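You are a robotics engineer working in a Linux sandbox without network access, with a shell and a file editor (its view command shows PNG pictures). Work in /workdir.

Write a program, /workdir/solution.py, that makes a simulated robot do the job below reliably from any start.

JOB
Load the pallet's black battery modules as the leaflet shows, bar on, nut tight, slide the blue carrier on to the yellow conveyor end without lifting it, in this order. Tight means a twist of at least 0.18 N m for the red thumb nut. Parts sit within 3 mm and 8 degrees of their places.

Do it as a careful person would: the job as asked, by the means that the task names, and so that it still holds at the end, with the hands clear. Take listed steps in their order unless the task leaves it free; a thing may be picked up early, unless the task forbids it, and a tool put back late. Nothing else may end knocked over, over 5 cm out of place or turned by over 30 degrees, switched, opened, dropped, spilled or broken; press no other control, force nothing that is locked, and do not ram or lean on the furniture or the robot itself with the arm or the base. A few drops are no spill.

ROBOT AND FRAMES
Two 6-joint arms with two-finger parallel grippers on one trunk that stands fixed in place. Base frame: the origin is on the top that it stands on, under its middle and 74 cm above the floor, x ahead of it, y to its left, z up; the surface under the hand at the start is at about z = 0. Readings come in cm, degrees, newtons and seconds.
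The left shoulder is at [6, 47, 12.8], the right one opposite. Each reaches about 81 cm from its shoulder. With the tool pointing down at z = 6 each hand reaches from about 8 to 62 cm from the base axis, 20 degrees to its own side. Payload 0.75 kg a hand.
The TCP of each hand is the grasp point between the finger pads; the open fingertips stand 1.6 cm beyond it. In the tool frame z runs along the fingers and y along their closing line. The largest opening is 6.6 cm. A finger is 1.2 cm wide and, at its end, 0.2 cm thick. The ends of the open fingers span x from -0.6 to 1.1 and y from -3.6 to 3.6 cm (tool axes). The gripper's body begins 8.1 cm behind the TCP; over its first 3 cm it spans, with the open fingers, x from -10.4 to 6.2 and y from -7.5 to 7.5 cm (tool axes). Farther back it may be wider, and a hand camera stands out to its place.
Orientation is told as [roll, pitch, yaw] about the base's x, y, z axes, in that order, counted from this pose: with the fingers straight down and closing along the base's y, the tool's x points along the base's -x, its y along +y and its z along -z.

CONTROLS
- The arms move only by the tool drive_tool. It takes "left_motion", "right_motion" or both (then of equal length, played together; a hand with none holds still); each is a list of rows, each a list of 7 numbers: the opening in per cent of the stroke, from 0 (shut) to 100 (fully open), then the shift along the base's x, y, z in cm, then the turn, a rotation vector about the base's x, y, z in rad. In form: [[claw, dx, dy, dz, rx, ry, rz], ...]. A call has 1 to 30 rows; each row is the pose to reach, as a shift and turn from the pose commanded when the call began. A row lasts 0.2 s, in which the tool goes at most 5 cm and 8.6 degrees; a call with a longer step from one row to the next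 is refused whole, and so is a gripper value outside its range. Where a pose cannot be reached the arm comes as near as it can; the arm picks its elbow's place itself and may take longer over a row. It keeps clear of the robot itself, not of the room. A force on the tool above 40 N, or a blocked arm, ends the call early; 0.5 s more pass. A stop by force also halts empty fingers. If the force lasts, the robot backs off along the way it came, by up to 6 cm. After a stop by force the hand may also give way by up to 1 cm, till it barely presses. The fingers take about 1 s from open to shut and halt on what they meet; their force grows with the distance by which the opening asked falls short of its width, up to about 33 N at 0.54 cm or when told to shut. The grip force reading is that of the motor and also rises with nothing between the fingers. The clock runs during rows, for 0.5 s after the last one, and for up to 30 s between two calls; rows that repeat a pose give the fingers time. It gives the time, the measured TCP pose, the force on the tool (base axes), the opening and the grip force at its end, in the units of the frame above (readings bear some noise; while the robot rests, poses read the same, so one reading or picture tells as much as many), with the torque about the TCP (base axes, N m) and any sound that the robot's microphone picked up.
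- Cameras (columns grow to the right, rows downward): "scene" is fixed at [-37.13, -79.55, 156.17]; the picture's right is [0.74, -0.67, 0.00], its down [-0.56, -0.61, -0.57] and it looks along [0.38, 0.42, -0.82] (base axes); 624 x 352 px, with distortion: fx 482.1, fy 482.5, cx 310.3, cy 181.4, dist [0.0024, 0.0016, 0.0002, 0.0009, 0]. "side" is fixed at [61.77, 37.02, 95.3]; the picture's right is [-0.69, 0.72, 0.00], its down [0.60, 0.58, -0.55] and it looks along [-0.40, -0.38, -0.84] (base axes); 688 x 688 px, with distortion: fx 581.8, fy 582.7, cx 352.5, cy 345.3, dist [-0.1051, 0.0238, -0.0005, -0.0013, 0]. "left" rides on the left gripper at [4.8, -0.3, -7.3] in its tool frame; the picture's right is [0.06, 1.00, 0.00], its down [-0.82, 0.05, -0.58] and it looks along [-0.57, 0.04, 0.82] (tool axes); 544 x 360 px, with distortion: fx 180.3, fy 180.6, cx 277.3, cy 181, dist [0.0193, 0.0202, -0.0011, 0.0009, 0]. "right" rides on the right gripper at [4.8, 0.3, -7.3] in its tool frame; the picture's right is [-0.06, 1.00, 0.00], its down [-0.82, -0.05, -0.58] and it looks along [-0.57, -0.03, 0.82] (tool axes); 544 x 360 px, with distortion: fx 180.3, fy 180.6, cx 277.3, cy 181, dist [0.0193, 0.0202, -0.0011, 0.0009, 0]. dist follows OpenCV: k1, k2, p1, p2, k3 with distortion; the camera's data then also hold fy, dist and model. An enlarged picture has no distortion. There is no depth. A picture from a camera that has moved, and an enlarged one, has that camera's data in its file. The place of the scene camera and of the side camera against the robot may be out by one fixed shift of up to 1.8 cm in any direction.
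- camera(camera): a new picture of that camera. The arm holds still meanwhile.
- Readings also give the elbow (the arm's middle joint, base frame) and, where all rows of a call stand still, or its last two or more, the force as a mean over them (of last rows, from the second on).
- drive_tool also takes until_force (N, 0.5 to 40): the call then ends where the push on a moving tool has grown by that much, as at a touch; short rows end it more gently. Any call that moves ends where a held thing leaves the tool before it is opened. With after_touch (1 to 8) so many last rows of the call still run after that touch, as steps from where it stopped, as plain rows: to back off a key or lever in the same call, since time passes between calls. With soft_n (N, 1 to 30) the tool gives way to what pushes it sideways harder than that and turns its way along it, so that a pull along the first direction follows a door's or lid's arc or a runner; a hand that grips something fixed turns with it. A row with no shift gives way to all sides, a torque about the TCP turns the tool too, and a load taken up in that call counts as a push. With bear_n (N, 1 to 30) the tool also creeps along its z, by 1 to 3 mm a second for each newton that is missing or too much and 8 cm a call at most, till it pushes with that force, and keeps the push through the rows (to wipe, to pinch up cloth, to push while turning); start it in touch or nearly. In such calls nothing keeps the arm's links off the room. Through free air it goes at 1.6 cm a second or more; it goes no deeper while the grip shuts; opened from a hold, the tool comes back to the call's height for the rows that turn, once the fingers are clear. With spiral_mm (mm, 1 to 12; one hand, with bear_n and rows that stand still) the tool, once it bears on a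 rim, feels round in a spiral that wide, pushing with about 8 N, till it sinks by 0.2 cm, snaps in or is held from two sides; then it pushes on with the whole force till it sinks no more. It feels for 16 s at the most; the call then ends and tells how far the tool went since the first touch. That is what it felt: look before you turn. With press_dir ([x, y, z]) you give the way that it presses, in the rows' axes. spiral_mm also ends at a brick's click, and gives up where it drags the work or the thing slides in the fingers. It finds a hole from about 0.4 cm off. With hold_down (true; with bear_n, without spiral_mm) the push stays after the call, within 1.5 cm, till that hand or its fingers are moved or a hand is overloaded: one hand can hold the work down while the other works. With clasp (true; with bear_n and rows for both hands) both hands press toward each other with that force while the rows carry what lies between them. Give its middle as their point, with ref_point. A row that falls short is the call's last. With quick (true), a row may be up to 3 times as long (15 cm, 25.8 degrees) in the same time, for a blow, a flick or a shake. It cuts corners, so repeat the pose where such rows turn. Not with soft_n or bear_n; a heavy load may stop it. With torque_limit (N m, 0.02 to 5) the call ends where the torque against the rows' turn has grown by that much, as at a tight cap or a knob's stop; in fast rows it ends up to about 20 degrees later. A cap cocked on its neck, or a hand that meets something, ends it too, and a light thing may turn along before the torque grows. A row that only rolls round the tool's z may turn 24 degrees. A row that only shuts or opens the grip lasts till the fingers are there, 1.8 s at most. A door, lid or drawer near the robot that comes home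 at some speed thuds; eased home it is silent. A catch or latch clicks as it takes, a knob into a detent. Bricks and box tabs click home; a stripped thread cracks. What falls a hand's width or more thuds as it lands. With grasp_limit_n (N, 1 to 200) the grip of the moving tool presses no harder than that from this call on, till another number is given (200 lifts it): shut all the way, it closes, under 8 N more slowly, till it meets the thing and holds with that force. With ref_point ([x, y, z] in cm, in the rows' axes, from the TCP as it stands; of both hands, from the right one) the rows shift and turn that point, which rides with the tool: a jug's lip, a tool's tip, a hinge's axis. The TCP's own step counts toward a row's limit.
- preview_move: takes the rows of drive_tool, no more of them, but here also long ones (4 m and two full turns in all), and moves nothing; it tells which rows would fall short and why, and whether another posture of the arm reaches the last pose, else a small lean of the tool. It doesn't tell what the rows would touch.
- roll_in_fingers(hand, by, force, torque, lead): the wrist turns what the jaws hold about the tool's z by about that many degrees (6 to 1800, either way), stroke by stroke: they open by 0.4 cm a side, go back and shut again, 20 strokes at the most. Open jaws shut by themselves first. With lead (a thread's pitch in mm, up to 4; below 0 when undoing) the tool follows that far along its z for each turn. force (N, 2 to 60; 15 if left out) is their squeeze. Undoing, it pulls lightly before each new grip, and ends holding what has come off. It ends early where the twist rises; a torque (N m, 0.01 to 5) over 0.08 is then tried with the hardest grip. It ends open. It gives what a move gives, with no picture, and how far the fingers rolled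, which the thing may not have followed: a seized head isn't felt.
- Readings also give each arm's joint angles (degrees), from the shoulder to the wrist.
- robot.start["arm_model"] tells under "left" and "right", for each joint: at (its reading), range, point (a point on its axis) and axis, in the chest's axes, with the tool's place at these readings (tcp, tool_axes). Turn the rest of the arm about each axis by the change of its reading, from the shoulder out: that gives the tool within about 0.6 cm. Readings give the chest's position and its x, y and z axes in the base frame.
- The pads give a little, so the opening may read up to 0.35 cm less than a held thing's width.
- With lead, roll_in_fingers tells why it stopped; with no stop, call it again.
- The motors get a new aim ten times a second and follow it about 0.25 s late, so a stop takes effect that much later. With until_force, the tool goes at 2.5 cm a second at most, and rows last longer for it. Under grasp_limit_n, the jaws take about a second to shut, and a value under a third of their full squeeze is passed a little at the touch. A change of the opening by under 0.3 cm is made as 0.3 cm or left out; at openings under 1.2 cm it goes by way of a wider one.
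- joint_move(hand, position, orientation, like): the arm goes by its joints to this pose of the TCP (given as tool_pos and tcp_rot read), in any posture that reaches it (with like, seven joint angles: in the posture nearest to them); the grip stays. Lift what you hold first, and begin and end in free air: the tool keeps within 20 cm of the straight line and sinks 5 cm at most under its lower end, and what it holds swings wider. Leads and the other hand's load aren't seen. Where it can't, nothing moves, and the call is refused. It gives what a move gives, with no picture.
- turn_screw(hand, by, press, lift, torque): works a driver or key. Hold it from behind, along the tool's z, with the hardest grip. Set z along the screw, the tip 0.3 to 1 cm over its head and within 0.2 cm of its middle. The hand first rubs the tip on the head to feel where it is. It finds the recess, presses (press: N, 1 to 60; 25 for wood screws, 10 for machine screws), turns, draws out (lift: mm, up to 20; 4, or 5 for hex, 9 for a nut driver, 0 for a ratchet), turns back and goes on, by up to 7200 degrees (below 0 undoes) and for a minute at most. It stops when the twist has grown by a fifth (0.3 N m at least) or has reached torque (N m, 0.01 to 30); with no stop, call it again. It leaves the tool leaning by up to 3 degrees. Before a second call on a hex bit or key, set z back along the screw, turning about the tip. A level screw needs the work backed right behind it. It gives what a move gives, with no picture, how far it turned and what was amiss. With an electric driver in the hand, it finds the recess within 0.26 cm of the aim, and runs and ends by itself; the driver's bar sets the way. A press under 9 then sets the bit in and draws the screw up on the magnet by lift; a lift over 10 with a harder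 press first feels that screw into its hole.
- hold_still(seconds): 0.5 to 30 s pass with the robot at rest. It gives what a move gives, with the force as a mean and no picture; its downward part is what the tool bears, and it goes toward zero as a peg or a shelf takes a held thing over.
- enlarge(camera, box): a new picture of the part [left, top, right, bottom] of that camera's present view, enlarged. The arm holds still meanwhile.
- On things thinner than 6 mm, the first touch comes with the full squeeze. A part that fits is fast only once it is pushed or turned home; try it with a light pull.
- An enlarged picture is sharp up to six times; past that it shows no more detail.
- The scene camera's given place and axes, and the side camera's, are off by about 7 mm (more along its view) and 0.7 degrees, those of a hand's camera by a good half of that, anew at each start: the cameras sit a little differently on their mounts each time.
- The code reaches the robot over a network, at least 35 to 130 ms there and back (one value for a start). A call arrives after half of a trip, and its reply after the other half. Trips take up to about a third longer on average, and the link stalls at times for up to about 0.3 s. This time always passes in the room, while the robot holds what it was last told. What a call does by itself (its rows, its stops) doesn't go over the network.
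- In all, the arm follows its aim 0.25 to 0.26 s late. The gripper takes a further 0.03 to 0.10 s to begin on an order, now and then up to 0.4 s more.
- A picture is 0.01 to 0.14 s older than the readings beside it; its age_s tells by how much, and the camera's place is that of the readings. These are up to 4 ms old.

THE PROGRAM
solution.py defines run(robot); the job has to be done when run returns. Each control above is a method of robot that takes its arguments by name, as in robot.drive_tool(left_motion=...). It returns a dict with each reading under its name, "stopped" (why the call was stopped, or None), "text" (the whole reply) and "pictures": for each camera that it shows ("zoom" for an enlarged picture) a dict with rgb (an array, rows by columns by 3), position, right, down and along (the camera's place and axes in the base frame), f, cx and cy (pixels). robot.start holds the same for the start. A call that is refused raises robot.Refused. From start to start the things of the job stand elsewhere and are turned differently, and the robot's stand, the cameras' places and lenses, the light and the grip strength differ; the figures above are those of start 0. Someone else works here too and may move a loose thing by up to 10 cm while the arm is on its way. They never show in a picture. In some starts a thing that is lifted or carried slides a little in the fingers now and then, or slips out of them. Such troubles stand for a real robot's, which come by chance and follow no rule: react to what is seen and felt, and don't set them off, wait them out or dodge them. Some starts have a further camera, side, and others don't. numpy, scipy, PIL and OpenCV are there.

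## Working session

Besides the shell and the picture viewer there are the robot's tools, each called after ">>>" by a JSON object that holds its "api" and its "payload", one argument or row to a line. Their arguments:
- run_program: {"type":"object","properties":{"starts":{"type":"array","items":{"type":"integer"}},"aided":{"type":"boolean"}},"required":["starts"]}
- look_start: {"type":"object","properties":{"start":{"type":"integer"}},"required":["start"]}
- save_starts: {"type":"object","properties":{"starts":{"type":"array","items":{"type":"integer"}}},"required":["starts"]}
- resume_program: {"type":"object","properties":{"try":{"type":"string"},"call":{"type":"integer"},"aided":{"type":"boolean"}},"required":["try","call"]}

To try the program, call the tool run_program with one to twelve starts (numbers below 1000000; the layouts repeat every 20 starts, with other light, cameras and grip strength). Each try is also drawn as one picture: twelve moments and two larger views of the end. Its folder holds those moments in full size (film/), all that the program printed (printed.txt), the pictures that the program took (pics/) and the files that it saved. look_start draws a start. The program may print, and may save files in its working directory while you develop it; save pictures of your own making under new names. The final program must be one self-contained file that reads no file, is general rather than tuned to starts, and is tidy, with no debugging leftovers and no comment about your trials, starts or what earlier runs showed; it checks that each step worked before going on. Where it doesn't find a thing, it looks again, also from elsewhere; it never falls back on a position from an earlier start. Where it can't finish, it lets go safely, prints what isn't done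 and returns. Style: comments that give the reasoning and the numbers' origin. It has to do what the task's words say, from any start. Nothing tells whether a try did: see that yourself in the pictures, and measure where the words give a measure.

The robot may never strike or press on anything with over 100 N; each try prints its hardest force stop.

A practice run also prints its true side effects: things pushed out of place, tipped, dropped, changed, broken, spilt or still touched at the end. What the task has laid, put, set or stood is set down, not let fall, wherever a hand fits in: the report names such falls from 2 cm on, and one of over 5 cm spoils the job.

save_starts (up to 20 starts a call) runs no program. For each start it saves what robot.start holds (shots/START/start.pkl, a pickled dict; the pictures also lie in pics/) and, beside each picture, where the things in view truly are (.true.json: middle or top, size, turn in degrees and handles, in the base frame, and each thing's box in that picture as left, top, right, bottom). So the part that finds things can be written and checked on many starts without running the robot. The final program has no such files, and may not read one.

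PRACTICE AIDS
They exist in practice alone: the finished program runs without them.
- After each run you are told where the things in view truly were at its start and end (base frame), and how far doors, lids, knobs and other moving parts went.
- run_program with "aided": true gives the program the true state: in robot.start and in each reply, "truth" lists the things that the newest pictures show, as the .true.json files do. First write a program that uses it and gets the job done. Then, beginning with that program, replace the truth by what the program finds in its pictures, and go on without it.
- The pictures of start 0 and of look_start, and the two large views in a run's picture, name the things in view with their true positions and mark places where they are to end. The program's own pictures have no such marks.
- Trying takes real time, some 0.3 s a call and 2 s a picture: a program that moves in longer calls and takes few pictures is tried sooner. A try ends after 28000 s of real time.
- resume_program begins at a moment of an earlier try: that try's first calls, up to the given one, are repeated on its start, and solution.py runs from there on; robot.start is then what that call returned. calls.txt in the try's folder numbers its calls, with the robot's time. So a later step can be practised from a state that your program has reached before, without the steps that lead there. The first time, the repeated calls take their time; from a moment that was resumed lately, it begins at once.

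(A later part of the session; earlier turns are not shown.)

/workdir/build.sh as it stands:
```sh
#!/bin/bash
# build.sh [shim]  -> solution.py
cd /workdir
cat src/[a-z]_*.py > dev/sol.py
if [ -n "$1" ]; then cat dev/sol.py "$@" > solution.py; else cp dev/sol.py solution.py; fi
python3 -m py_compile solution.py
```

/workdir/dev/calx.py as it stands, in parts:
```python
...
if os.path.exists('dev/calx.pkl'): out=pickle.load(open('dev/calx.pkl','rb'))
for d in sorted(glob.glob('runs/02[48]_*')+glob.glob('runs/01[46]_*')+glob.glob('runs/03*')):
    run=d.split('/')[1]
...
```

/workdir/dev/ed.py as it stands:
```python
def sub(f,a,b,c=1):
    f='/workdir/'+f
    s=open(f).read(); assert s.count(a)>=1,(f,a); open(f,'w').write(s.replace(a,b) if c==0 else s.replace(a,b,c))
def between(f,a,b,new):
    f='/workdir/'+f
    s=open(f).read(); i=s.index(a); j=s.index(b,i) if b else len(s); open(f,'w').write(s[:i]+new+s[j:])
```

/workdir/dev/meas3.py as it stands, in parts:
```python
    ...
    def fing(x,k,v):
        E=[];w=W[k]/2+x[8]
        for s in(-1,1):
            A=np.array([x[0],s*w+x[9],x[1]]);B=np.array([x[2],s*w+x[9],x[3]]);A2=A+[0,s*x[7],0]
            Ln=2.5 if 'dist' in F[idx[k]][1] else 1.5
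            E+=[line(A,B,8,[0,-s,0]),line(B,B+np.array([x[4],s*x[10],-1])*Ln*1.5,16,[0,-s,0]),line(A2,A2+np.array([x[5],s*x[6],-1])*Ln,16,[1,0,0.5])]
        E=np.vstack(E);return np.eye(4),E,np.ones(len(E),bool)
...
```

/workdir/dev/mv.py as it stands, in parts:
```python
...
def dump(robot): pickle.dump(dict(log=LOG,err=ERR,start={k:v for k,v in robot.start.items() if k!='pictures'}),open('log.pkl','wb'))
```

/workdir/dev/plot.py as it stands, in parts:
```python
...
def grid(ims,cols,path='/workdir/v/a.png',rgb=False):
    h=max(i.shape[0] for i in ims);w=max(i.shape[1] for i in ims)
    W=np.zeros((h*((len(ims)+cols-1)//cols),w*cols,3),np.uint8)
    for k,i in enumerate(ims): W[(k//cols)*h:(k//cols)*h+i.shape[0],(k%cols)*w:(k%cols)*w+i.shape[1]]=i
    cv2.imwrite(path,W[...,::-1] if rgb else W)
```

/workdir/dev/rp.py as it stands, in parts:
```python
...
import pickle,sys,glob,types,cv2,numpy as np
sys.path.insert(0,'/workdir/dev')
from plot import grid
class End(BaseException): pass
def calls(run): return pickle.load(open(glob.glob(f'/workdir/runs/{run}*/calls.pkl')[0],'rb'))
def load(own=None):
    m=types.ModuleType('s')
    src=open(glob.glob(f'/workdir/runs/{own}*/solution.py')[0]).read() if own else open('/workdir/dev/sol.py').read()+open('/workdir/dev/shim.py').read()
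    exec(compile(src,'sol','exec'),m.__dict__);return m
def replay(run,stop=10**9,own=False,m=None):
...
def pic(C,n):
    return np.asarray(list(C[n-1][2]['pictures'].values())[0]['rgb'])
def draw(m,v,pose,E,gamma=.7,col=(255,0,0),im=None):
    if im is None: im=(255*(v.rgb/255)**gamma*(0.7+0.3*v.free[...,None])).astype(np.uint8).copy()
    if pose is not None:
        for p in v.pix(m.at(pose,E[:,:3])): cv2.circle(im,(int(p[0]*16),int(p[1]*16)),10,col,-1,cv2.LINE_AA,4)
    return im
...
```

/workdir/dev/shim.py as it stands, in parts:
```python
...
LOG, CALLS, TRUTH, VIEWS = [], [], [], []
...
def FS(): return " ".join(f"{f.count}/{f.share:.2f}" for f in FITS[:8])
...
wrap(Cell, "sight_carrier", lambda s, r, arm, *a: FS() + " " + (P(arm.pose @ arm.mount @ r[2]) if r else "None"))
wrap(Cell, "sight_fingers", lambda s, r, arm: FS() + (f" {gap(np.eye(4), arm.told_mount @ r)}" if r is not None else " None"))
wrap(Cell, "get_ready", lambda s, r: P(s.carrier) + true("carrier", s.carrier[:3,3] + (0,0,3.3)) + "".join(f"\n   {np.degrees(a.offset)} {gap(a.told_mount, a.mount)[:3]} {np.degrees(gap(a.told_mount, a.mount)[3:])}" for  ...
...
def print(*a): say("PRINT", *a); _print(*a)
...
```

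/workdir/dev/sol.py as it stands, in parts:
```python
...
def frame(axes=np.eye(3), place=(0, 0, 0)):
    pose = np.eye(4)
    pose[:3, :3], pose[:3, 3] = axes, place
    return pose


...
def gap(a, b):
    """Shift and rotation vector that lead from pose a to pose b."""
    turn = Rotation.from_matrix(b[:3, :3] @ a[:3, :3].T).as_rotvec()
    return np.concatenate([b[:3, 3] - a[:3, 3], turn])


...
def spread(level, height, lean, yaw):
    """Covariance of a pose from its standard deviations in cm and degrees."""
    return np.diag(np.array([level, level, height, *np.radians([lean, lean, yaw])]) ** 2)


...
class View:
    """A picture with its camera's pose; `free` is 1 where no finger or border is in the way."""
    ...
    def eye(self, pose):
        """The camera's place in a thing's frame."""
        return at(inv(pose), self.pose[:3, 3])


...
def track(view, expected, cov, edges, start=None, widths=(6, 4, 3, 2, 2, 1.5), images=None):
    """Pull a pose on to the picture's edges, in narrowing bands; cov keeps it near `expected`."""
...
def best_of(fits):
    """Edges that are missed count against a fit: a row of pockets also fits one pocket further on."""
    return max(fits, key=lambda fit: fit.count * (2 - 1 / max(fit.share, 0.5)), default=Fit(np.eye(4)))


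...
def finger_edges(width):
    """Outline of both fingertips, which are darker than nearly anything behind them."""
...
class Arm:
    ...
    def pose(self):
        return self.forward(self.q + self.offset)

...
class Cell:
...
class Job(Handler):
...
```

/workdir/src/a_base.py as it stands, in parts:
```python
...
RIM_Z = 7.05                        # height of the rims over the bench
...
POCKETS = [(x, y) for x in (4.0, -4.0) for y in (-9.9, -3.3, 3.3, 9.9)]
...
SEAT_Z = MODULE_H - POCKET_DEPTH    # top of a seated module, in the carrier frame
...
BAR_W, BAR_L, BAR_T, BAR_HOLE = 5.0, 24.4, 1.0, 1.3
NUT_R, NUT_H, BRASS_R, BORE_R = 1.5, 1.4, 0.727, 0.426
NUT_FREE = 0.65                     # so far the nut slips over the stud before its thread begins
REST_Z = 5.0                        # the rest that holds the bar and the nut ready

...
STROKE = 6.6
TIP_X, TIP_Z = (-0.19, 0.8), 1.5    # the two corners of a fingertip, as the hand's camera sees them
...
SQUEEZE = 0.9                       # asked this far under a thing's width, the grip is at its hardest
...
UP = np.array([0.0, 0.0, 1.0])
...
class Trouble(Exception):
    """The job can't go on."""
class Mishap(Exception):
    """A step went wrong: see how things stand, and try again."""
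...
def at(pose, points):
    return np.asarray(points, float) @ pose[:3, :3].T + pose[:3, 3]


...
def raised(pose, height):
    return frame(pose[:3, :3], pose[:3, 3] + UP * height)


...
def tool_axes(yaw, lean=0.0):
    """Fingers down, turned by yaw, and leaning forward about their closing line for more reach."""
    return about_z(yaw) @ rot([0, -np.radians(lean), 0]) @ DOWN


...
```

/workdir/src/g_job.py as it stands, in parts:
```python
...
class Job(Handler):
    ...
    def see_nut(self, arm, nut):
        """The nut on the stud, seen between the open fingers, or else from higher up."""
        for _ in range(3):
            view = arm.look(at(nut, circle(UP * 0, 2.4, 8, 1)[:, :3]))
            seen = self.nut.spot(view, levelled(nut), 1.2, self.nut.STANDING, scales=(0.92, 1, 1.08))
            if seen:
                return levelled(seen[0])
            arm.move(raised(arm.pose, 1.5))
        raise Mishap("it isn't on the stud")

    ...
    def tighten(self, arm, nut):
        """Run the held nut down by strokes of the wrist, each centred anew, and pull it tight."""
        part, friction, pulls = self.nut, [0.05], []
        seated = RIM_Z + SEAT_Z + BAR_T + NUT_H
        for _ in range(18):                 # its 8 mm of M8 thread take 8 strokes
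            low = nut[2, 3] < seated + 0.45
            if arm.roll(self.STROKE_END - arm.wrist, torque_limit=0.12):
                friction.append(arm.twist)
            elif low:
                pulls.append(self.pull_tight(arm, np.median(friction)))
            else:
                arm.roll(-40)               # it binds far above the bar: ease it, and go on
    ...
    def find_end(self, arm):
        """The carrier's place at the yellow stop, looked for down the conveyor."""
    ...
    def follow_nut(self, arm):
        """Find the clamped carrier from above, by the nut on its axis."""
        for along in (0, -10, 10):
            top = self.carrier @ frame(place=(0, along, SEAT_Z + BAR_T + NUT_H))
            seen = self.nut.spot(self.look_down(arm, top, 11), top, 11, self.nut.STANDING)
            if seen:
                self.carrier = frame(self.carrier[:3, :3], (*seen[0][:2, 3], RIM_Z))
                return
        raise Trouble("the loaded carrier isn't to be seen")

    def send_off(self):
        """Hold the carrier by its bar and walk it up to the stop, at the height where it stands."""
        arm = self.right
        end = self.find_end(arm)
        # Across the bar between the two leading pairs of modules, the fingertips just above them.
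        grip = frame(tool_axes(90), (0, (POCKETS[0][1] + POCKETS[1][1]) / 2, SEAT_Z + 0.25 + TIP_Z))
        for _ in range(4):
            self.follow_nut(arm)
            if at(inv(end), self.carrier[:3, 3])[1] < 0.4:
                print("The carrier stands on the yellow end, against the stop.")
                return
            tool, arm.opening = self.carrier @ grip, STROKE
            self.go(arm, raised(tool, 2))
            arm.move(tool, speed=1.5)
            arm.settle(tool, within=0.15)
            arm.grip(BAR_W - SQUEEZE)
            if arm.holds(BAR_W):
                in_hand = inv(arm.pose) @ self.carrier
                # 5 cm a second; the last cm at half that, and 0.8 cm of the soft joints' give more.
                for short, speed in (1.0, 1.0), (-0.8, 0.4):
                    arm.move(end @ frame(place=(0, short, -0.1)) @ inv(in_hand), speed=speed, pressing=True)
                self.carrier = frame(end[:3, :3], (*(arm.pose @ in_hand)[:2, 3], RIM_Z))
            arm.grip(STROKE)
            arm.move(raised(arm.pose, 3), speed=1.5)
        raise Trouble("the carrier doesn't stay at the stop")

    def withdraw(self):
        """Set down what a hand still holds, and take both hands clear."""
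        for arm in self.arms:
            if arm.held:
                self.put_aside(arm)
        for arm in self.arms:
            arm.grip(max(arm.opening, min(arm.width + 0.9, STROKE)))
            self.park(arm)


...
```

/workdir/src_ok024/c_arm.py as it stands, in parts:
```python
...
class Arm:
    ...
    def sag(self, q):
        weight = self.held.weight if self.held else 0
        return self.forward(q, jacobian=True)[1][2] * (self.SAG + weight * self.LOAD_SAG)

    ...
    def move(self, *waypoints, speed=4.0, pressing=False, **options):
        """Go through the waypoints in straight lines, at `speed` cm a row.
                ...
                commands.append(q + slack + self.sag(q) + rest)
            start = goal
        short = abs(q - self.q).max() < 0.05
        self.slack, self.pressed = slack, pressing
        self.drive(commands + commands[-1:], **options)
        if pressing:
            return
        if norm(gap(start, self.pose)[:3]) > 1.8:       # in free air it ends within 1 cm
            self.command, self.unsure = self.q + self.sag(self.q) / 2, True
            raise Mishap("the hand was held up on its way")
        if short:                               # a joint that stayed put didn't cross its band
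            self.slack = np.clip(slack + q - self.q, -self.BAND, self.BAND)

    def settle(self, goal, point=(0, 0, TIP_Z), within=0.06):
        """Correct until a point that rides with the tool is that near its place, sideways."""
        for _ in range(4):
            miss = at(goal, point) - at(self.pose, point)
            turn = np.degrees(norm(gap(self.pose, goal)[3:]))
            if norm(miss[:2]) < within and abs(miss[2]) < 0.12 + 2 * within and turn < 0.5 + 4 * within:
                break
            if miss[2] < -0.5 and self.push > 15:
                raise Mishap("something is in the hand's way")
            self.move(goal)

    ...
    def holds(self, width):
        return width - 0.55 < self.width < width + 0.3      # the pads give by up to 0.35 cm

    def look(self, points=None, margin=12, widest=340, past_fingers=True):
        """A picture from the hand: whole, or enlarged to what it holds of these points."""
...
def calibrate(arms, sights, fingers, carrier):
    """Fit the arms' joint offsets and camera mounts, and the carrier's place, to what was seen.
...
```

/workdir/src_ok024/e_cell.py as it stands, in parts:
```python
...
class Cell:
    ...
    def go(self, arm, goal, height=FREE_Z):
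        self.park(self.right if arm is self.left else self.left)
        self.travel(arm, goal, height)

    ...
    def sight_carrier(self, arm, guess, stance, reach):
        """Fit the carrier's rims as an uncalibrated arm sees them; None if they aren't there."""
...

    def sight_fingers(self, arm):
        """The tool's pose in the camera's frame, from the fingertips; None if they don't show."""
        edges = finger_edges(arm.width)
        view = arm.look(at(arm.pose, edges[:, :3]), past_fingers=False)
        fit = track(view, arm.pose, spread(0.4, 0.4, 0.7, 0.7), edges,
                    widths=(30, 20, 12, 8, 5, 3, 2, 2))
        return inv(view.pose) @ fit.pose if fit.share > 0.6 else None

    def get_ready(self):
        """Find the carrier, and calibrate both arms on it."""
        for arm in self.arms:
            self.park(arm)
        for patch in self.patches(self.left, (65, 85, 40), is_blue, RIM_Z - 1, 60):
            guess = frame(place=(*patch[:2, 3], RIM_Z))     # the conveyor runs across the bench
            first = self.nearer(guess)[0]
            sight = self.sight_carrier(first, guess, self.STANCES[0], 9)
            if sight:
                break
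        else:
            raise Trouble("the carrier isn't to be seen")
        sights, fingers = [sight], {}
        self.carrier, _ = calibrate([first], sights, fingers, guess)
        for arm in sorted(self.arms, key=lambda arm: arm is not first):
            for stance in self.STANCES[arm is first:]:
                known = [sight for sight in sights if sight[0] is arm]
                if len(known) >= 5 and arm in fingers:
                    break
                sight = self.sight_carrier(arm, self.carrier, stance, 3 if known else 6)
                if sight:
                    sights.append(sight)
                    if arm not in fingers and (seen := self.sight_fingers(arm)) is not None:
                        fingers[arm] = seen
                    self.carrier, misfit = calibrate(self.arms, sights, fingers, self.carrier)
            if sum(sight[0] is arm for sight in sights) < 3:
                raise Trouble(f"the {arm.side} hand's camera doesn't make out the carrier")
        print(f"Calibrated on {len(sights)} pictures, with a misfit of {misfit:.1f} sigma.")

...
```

View /workdir/v/a.png

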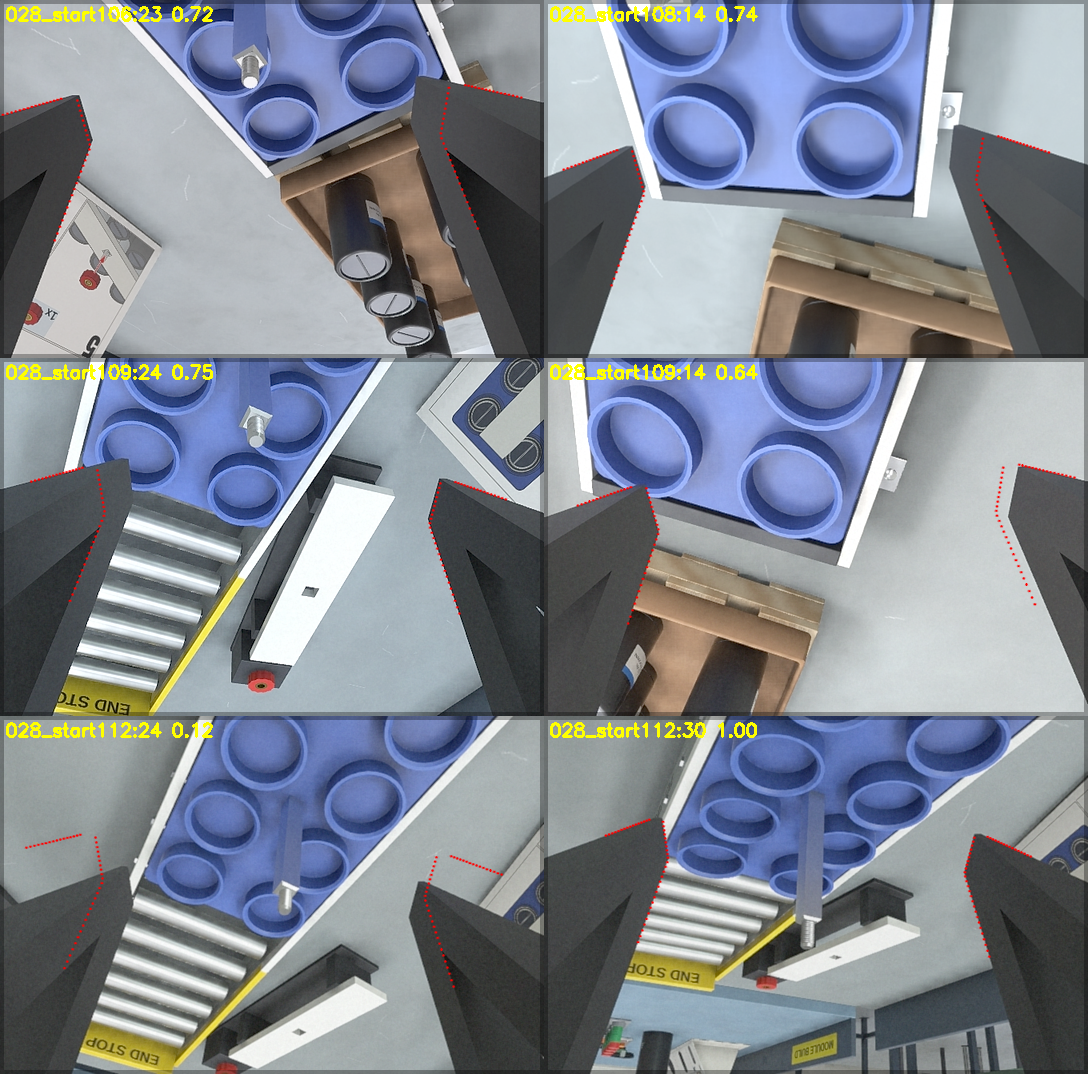

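```bash
cd /workdir; cat > dev/fingx.py <<'E'
import sys,os,re; sys.path.insert(0,'/workdir/dev')
from rp import *
out=pickle.load(open('dev/fing.pkl','rb')) if os.path.exists('dev/fing.pkl') else {}
done={k[0] for k in out}
for d in sorted(glob.glob('runs/02[48]_*')+glob.glob('runs/01[46]_*')+glob.glob('runs/03*')):
    run=d.split('/')[1]
    if run in done or not os.path.exists(d+'/calls.pkl'): continue
    m=load(run); sf=m.Cell.sight_fingers
    def f(s,arm):
        r=sf(s,arm); n,v,fit,E=m.VIEWS[-1]
        pic=dict(list(m.CALLS[-1][2]['pictures'].values())[0])
        out[(run,n)]=dict(side=arm.side,pic=pic,cam=v.pose,tool=arm.pose,width=arm.width,told=arm.told_mount,old=fit.pose,share=fit.share)
        return r
    m.Cell.sight_fingers=f
    def stop(s): raise End
    m.Job.load_modules=stop
    try: replay(run,m=m)
    except Exception as e: print(run,'err',repr(e))
pickle.dump(out,open('dev/fing.pkl','wb')); print(len(out))
E
timeout 570 python3 dev/fingx.py 2>&1 | tail -3
cat > dev/fingy.py <<'E'
import sys,time; sys.path.insert(0,'/workdir/dev')
from rp import *
m=load(); m.KEEP=False; globals().update({k:v for k,v in vars(m).items() if not k.startswith('_') and k not in('print','run')})
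D=pickle.load(open('dev/fing.pkl','rb'))
t=time.time(); ims=[]
for k,d in D.items():
    view=View(d['pic'],d['cam']); edges=finger_edges(d['width']); tool=d['tool']
    starts=[frame(place=view.pose[:3,:3]@step)@tool for step in product((-0.3,0.3),(-0.7,0,0.7),(-1,0,1))]
    fits=[track(view,s,spread(0.7,0.7,0.7,0.7),edges,widths=(30,20,12,8,5,3,2,2),images=[view.grey/3]) for s in starts]
    fit=best_of(fits)
    g=gap(np.eye(4),d['told']@inv(view.pose)@fit.pose)
    n=sum(f.count>=fit.count-2 for f in fits)
    print(k,d['side'][0],f"{d['share']:.2f}->{fit.share:.2f} n{n}",g[:3],np.degrees(g[3:]).round(1),'chg',round(norm(gap(d['old'],fit.pose)[:3]),2))
    if fit.share<0.9:
        im=draw(m,view,fit.pose,edges); cv2.putText(im,f'{k} {fit.share:.2f}',(5,20),0,.6,(255,255,0),2); ims.append(im)
print((time.time()-t)/len(D))
if ims: grid(ims[:6],2,rgb=True)
E
python3 dev/fingy.py
```

```text
Calibrated on 10 pictures, with a misfit of 0.7 sigma.
Calibrated on 10 pictures, with a misfit of 0.8 sigma.
65
('014_start40', 14) r 0.93->0.89 n7 [ 0.47 -0.18  0.34] [-0.2  0.5 -0.3] chg 0.0
('014_start40', 24) l 1.00->0.95 n5 [-0.21  0.43  0.51] [0.2 0.1 0.2] chg 0.0
('014_start42', 14) r 0.98->0.96 n8 [-0.59  0.05  0.22] [0.  0.1 0.2] chg 0.0
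('014_start42', 24) l 0.99->0.99 n7 [-0.03  0.28  0.17] [ 0.4  0.4 -0. ] chg 0.0
('014_start44', 14) r 0.95->0.92 n8 [0.09 0.13 0.22] [-0.2 -0.1 -0. ] chg 0.0
('014_start44', 24) l 1.00->1.00 n1 [-0.05 -0.07  0.81] [0.2 0.4 0.4] chg 0.0
('014_start45', 14) r 1.00->1.00 n6 [ 0.71  0.02 -0.33] [ 0.   0.4 -0.4] chg 0.0
('014_start45', 24) l 0.32->1.00 n5 [ 0.46 -0.28  0.  ] [0.3 0.4 0.4] chg 0.87
('014_start45', 27) l 1.00->1.00 n8 [ 0.46 -0.29  0.  ] [0.3 0.5 0.3] chg 0.0
('014_start46', 13) l 0.90->0.86 n8 [-0.06 -0.37  0.23] [0.1 0.3 0.2] chg 0.0
('014_start46', 23) r 0.80->0.77 n3 [0.34 0.34 0.06] [-0.4  0.2 -0. ] chg 0.0
('014_start48', 14) r 0.92->0.90 n8 [-0.17 -0.13  0.55] [-0.1  0.2  0.2] chg 0.0
('014_start48', 24) l 1.00->1.00 n7 [-0.5   0.05  0.43] [-0.  -0.   0.5] chg 0.02
('014_start50', 13) l 0.85->0.79 n7 [ 0.33 -0.36 -0.06] [-0.1 -0.   0. ] chg 0.01
('014_start50', 23) r 0.96->0.92 n5 [ 0.47 -0.21  0.08] [-0.   0.5 -0.2] chg 0.0
('014_start57', 14) r 0.52->0.99 n6 [-0.46 -0.45  0.91] [-0.2  0.2  0.1] chg 0.92
('014_start57', 17) r 0.90->0.87 n6 [-0.47 -0.44  0.91] [-0.   0.3  0.2] chg 0.0
('014_start57', 25) l 0.67->0.96 n6 [-0.21 -0.1   1.02] [0.3 0.4 0.1] chg 0.48
('016_start57', 14) r 0.51->0.99 n6 [-0.46 -0.45  0.91] [-0.2  0.2  0.1] chg 0.92
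('016_start57', 17) r 0.88->0.86 n6 [-0.46 -0.44  0.9 ] [-0.   0.3  0.2] chg 0.0
('016_start57', 25) l 0.67->0.96 n6 [-0.21 -0.1   1.02] [0.3 0.4 0.1] chg 0.47
('016_start63', 14) r 0.86->0.83 n5 [ 0.12 -0.43 -0.16] [ 0.3  0.2 -0.3] chg 0.0
('016_start63', 24) l 0.95->0.90 n8 [ 0.08 -0.05  0.19] [ 0.  -0.1  0.1] chg 0.0
('016_start71', 13) l 0.93->0.84 n5 [ 0.28 -0.38 -0.17] [0.1 0.1 0.2] chg 0.0
('016_start71', 23) r 0.89->0.85 n3 [-0.41  0.15  0.54] [-0.1  0.1  0.1] chg 0.0
('016_start72', 14) r 0.93->0.90 n7 [ 0.43  0.21 -0.53] [ 0.1  0.1 -0.2] chg 0.0
('016_start72', 24) l 0.95->0.95 n7 [-0.25  0.25  0.73] [ 0.1 -0.   0.1] chg 0.01
('016_start75', 14) r 0.89->0.89 n8 [-0.17  0.25  0.33] [-0.1  0.2 -0.4] chg 0.0
('016_start75', 24) l 0.74->1.00 n1 [-0.23 -0.15  0.23] [ 0.5  0.1 -0. ] chg 0.27
('016_start76', 14) r 0.92->0.90 n6 [ 0.41 -0.19  0.43] [-0.2  0.5 -0.1] chg 0.0
('016_start76', 24) l 0.94->0.95 n6 [-0.29  0.12  0.18] [ 0.5  0.1 -0.1] chg 0.0
('016_start79', 14) r 0.69->0.79 n8 [-0.57  0.03  0.72] [-0.2  0.2  0.2] chg 0.4
('016_start79', 24) l 0.96->0.92 n8 [-0.12 -0.03  0.54] [-0.   0.2  0.5] chg 0.0
('024_start100', 14) r 0.95->0.94 n9 [-0.43 -0.15  0.16] [-0.2  0.2 -0.1] chg 0.0
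('024_start100', 24) l 0.94->0.93 n5 [ 0.12 -0.02  0.09] [0.2 0.2 0. ] chg 0.01
('024_start101', 14) r 1.00->0.99 n8 [ 0.01  0.24 -0.94] [ 0.2  0.1 -0.3] chg 0.01
('024_start101', 24) l 1.00->1.00 n3 [-0.14 -0.24  0.26] [0.2 0.2 0.4] chg 0.0
('024_start102', 14) r 0.94->0.92 n9 [-0.17 -0.1   0.38] [-0.   0.2 -0.2] chg 0.0
('024_start102', 24) l 1.00->1.00 n2 [-0.17 -0.07  0.41] [0.4 0.4 0.4] chg 0.0
('024_start103', 14) r 0.64->0.80 n4 [ 0.33  0.05 -0.61] [-0.   0.2  0.1] chg 0.36
('024_start103', 24) l 0.48->0.86 n6 [-0.52 -0.29  0.7 ] [0.2 0.1 0.6] chg 0.97
('024_start103', 27) l 0.54->0.83 n8 [-0.52 -0.3   0.71] [0.1 0.1 0.4] chg 0.99
('024_start103', 30) l 1.00->1.00 n2 [-0.52 -0.29  0.71] [0.3 0.1 0.7] chg 0.0
('024_start104', 14) r 1.00->1.00 n6 [ 0.46  0.03 -0.39] [-0.2  0.1  0.3] chg 0.0
('024_start104', 24) l 0.83->0.99 n2 [ 0.13  0.05 -0.04] [0.2 0.3 0.1] chg 0.21
('024_start105', 14) r 0.95->0.94 n9 [-0.45 -0.02  0.3 ] [-0.2  0.1 -0.4] chg 0.0
('024_start105', 24) l 0.29->1.00 n4 [ 0.58 -0.27  0.19] [0.2 0.2 0.2] chg 0.84
('024_start105', 27) l 0.96->0.95 n7 [ 0.58 -0.27  0.19] [0.2 0.1 0.1] chg 0.0
('028_start106', 13) l 0.93->0.88 n6 [ 0.12 -0.02  0.46] [0.1 0.3 0.4] chg 0.0
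('028_start106', 23) r 0.72->0.76 n2 [ 0.22 -0.58  0.88] [ 0.1  0.2 -0.2] chg 1.42
('028_start107', 14) r 0.89->0.87 n7 [-0.01  0.13  0.33] [ 0.1  0.3 -0.5] chg 0.0
('028_start107', 24) l 0.96->0.94 n5 [-0.2   0.21 -0.15] [ 0.3  0.2 -0.3] chg 0.0
('028_start108', 14) r 0.74->1.00 n4 [-0.66 -0.52  0.54] [ 0.   0.2 -0.6] chg 0.97
('028_start108', 24) l 1.00->1.00 n7 [ 0.29 -0.11 -0.5 ] [-0.1 -0.1  0.2] chg 0.0
('028_start109', 14) r 0.64->0.94 n8 [ 0.16  0.28 -0.73] [-0.5  0.4  0.2] chg 0.35
('028_start109', 24) l 0.75->0.88 n4 [-0.4   0.25  0.96] [-0.1 -0.1  0.4] chg 1.07
('028_start110', 13) l 0.83->0.74 n7 [-0.08  0.16  0.19] [-0.1  0.2 -0.1] chg 0.0
('028_start110', 23) r 0.51->0.88 n3 [-0.17 -0.27  0.64] [-0.4  0.4  0.3] chg 0.9
('028_start110', 26) r 0.94->0.89 n5 [-0.17 -0.26  0.65] [-0.3  0.3  0.4] chg 0.0
('028_start111', 13) l 0.98->0.88 n9 [-0.47  0.27  0.14] [ 0.2  0.1 -0. ] chg 0.01
('028_start111', 23) r 0.96->0.95 n7 [ 0.11  0.23 -0.1 ] [-0.1  0.5 -0.2] chg 0.0
('028_start112', 14) r 0.89->0.85 n7 [-0.14  0.19  0.71] [ 0.   0.4 -0.3] chg 0.0
('028_start112', 24) l 0.12->0.94 n3 [-1.51  0.07  0.92] [ 0.2 -0.1 -0.1] chg 1.65
('028_start112', 27) l 0.15->0.88 n4 [-1.52  0.06  0.95] [ 0.1  0.1 -0.2] chg 1.47
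('028_start112', 30) l 1.00->1.00 n9 [-1.51  0.07  0.92] [ 0.2  0.  -0. ] chg 0.0
0.23574607555682842
```

```bash
cd /workdir; sed -i 's/product((-0.3,0.3),(-0.7,0,0.7),(-1,0,1))/product((-0.45,0,0.45),(-0.6,0,0.6),(-1.4,-0.7,0,0.7,1.4))/; s/widths=(30,20,12,8,5,3,2,2)/widths=(40,30,20,12,6,3,2,2)/' dev/fingy.py; python3 dev/fingy.py | awk '{print $1,$2,$3,$4,$5,$NF}' | paste - - | column -t
```

```text
bash: column: command not found
```

View /workdir/v/a.png

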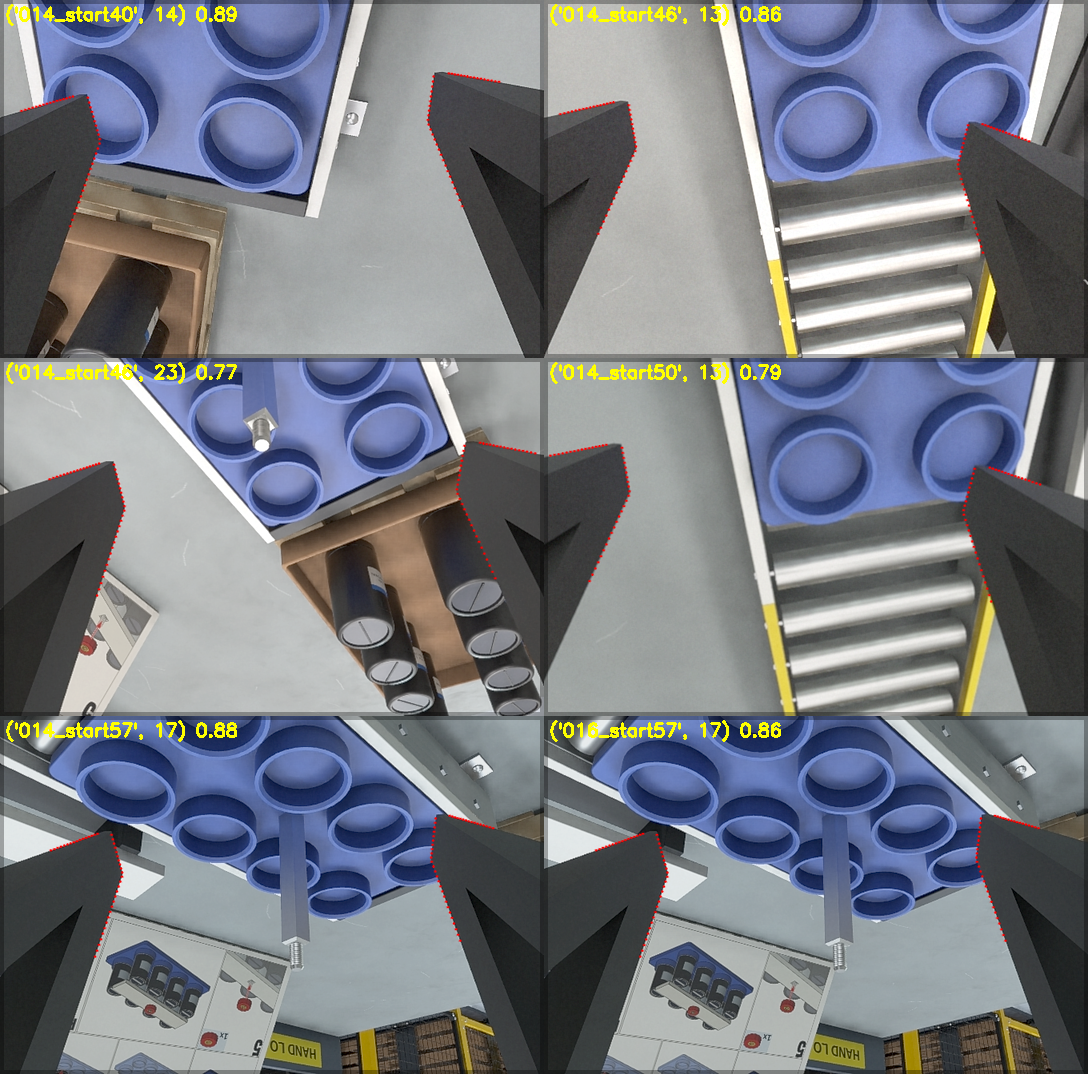

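```bash
cd /workdir; python3 dev/fingy.py | awk '{print $1,$2,$3,$4,$5,$NF}' | paste - - - | tr -d "'(),"
```

```text
014_start40 14 r 0.93->0.89 n17 0.0	014_start40 24 l 1.00->0.95 n24 0.0	014_start42 14 r 0.98->0.96 n24 0.0
014_start42 24 l 0.99->0.99 n30 0.0	014_start44 14 r 0.95->0.92 n27 0.0	014_start44 24 l 1.00->1.00 n2 0.0
014_start45 14 r 1.00->1.00 n21 0.0	014_start45 24 l 0.32->1.00 n13 0.86	014_start45 27 l 1.00->1.00 n26 0.0
014_start46 13 l 0.90->0.86 n23 0.0	014_start46 23 r 0.80->0.77 n11 0.0	014_start48 14 r 0.92->0.90 n29 0.0
014_start48 24 l 1.00->1.00 n22 0.01	014_start50 13 l 0.85->0.79 n22 0.01	014_start50 23 r 0.96->0.92 n16 0.0
014_start57 14 r 0.52->0.99 n26 0.92	014_start57 17 r 0.90->0.88 n25 0.0	014_start57 25 l 0.67->0.96 n25 0.48
016_start57 14 r 0.51->0.99 n26 0.91	016_start57 17 r 0.88->0.86 n26 0.0	016_start57 25 l 0.67->0.96 n25 0.47
016_start63 14 r 0.86->0.83 n15 0.0	016_start63 24 l 0.95->0.90 n31 0.0	016_start71 13 l 0.93->0.84 n22 0.0
016_start71 23 r 0.89->0.85 n15 0.0	016_start72 14 r 0.93->0.90 n26 0.0	016_start72 24 l 0.95->0.95 n29 0.01
016_start75 14 r 0.89->0.89 n24 0.0	016_start75 24 l 0.74->1.00 n2 0.27	016_start76 14 r 0.92->0.90 n19 0.0
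016_start76 24 l 0.94->0.95 n22 0.0	016_start79 14 r 0.69->0.79 n25 0.4	016_start79 24 l 0.96->0.92 n26 0.0
024_start100 14 r 0.95->0.94 n26 0.0	024_start100 24 l 0.94->0.93 n25 0.01	024_start101 14 r 1.00->0.99 n20 0.01
024_start101 24 l 1.00->1.00 n9 0.0	024_start102 14 r 0.94->0.92 n30 0.0	024_start102 24 l 1.00->1.00 n9 0.0
024_start103 14 r 0.64->0.80 n18 0.36	024_start103 24 l 0.48->0.86 n23 0.97	024_start103 27 l 0.54->0.83 n24 0.99
024_start103 30 l 1.00->1.00 n15 0.0	024_start104 14 r 1.00->1.00 n25 0.0	024_start104 24 l 0.83->0.99 n1 0.21
024_start105 14 r 0.95->0.94 n25 0.0	024_start105 24 l 0.29->1.00 n11 0.84	024_start105 27 l 0.96->0.95 n26 0.0
028_start106 13 l 0.93->0.88 n29 0.0	028_start106 23 r 0.72->0.77 n11 1.42	028_start107 14 r 0.89->0.87 n29 0.0
028_start107 24 l 0.96->0.94 n21 0.0	028_start108 14 r 0.74->1.00 n25 0.97	028_start108 24 l 1.00->1.00 n17 0.0
028_start109 14 r 0.64->0.94 n22 0.35	028_start109 24 l 0.75->0.88 n19 1.07	028_start110 13 l 0.83->0.74 n21 0.0
028_start110 23 r 0.51->0.88 n19 0.9	028_start110 26 r 0.94->0.89 n24 0.0	028_start111 13 l 0.98->0.87 n23 0.01
028_start111 23 r 0.96->0.95 n21 0.0	028_start112 14 r 0.89->0.85 n30 0.0	028_start112 24 l 0.12->0.94 n12 1.65
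028_start112 27 l 0.15->0.88 n13 1.47	028_start112 30 l 1.00->1.00 n28 0.0	0.5712175956139198     0.5712175956139198
```

```bash
cd /workdir; python3 - <<'E'
import sys; sys.path.insert(0,'dev')
from ed import *
between('src/e_cell.py','''    def sight_fingers(''','''    def get_ready''','''    def sight_fingers(self, arm):
        """The share of the fingertips' outline that fits, and the tool in the camera's frame."""
        edges = finger_edges(arm.width)
        view = arm.look(at(arm.pose, edges[:, :3]), past_fingers=False)
        # The camera may sit a centimetre off, most along its view, and other edges run beside the
        # outline. So start from many places, in a picture too dim for the edges within a finger.
        steps = product((-0.45, 0, 0.45), (-0.6, 0, 0.6), np.linspace(-1.4, 1.4, 5))
        starts = [frame(place=view.pose[:3, :3] @ step) @ arm.pose for step in steps]
        fit = best_of(track(view, start, spread(0.7, 0.7, 0.7, 0.7), edges, images=[view.grey / 3],
                            widths=(40, 30, 20, 12, 6, 3, 2, 2)) for start in starts)
        return fit.share, inv(view.pose) @ fit.pose

''')
between('src/e_cell.py','''            for stance in self.STANCES[arm is first:]:''','''            if sum(sight[0] is arm''','''            best = 0.7      # one finger and the other's front edge make up this share
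            for stance in self.STANCES[arm is first:]:
                known = [sight for sight in sights if sight[0] is arm]
                if len(known) >= 5 and best > 0.9:
                    break
                sight = self.sight_carrier(arm, self.carrier, stance, 3 if known else 6)
                if sight:
                    sights.append(sight)
                    share, seen = self.sight_fingers(arm) if best <= 0.9 else (0, None)
                    if share > best:
                        best, fingers[arm] = share, seen
                    self.carrier, misfit = calibrate(self.arms, sights, fingers, self.carrier)
''')
sub('src/c_arm.py','''            self.command, self.unsure = self.q + self.sag(self.q) / 2, True
            raise Mishap("the hand was held''','''            self.pressed = self.unsure = True
            raise Mishap("the hand was held''')
sub('src/c_arm.py','''                raise Mishap("something is in''','''                self.pressed = True
                raise Mishap("something is in''')
between('src/g_job.py','''    def send_off(''','''    def withdraw''','''    def walk(self, arm, end):
        """Hold the carrier by its bar and walk it up to the stop, at the height where it stands."""
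        # Across the bar between the two leading pairs of modules, the fingertips just above them.
        grip = frame(tool_axes(90), (0, (POCKETS[0][1] + POCKETS[1][1]) / 2, SEAT_Z + 0.25 + TIP_Z))
        arm.opening = STROKE
        self.go(arm, raised(self.carrier @ grip, 3))
        nut = self.see_nut(arm, raised(self.carrier, CLAMPED_Z))
        tool = frame(self.carrier[:3, :3], nut[:3, 3] - UP * CLAMPED_Z) @ grip
        arm.move(raised(tool, 1.3), tool, speed=1.5)
        arm.settle(tool, within=0.15)
        arm.grip(BAR_W - SQUEEZE)
        if not arm.holds(BAR_W):
            raise Mishap("the fingers missed the bar")
        in_hand = inv(arm.pose) @ frame(end[:3, :3], (*nut[:2, 3], RIM_Z))
        # 5 cm a second; the last cm at half that, and 0.8 cm of the soft joints' give more.
        for short, speed in (1.0, 1.0), (-0.8, 0.4):
            goal = end @ frame(place=(0, short, -0.1))
            arm.move(goal @ inv(in_hand), speed=speed, pressing=True)
        self.carrier = frame(end[:3, :3], (*(arm.pose @ in_hand)[:2, 3], RIM_Z))

    def send_off(self):
        arm = self.right
        end = self.find_end(arm)
        for _ in range(5):
            self.follow_nut(arm)
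            if at(inv(end), self.carrier[:3, 3])[1] < 0.4:
                print("The carrier stands on the yellow end, against the stop.")
                return
            try:
                self.walk(arm, end)
            except Mishap as mishap:
                print(f"The carrier: {mishap}.")
            arm.grip(STROKE)
            arm.move(raised(arm.pose, 3), speed=1.5)
        raise Trouble("the carrier doesn't stay at the stop")

''')
sub('src/a_base.py','''REST_Z = 5.0''','''CLAMPED_Z = SEAT_Z + BAR_T + NUT_H  # top of the tight nut, in the carrier frame
REST_Z = 5.0''')
sub('src/g_job.py','seated = RIM_Z + SEAT_Z + BAR_T + NUT_H','seated = RIM_Z + CLAMPED_Z')
sub('src/g_job.py','(0, along, SEAT_Z + BAR_T + NUT_H)','(0, along, CLAMPED_Z)')
sub('dev/shim.py','''lambda s, r, arm: FS() + (f" {gap(np.eye(4), arm.told_mount @ r)}" if r is not None else " None"))''','''lambda s, r, arm: f"{r[0]:.2f} {gap(np.eye(4), arm.told_mount @ r[1])}")''')
E
./build.sh dev/shim.py; grep -n "h9\|h8\|h-" runs/028_start107/log.txt | tail -12 | cut -c1-160
```

```text
394:[347] move r t=545 to [ 27.66 -10.58  17.1 ] h-150.5 t0.0 err [-0.   -0.04  0.16] 0.3deg F[ 1.4  1.3 -2.3] w3.81
396:[349] move r t=547 to [ 27.58 -10.57  17.19] h-150.7 t0.2 err [-0.    0.    0.09] 0.3deg F[2.1 4.  3. ] w2.82
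403:[355] move r t=556 to [ 27.84 -10.9   17.17] h-56.2 t0.1 err [ 0.01  0.   -0.  ] 0.3deg F[0.2 0.  0.1] w2.82
405:[357] move r t=559 to [ 27.87 -10.94  18.18] h-55.0 t0.4 err [0.02 0.04 0.2 ] 1.4deg F[-0.5  0.4 -2.8] w3.81
409:[360] move r t=562 to [ 27.93 -10.9   22.45] h-53.6 t0.4 err [-0.03  0.02  0.23] 0.7deg F[-1.1 -1.1 -2.9] w3.81
417:[368] move r t=576 to [ 27.75 -17.26  17.83] h90.4 t0.0 err [-0.07 -0.01 -0.35] 0.6deg F[-0.6 -0.5  0.5] w6.59
418:[369] move r t=578 to [ 27.75 -17.26  15.83] h90.4 t0.0 err [ 0.14 -0.12 -0.02] 0.4deg F[ 0.  -0.2  2.2] w6.59
419:[370] move r t=579 to [ 27.75 -17.26  15.83] h90.4 t0.0 err [-0.12  0.   -0.15] 0.4deg F[2.3 3.9 1.6] w6.59
421:[373] move r t=588 to [ 28.03 -48.97  15.55] h90.8 t0.2 err [-0.03  0.23  0.04] 0.2deg F[-10.8   2.4   7.2] w4.93
422:[374] move r t=591 to [ 28.04 -50.77  15.55] h90.8 t0.2 err [0.02 0.86 0.02] 1.5deg F[-7.8 14.4  7.6] w4.93
424:[376] move r t=595 to [ 28.07 -49.88  18.58] h90.8 t1.5 err [-0.03 -0.13  0.07] 0.2deg F[ 0.1 -0.6 -2.7] w6.59
430:[381] move r t=603 to [ 24.99 -40.99  27.  ] h-0.0 t0.0 err [-0.15  0.03  0.23] 0.5deg F[ 2.9 -0.1  2.8] w6.59
```

```bash
cd /workdir; sed -i 's/seen = self.nut.spot(view, levelled(nut), 1.2, /seen = self.nut.spot(view, levelled(nut), 1.6, /' src/g_job.py; ./build.sh dev/shim.py
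```

```text
(no output)
```

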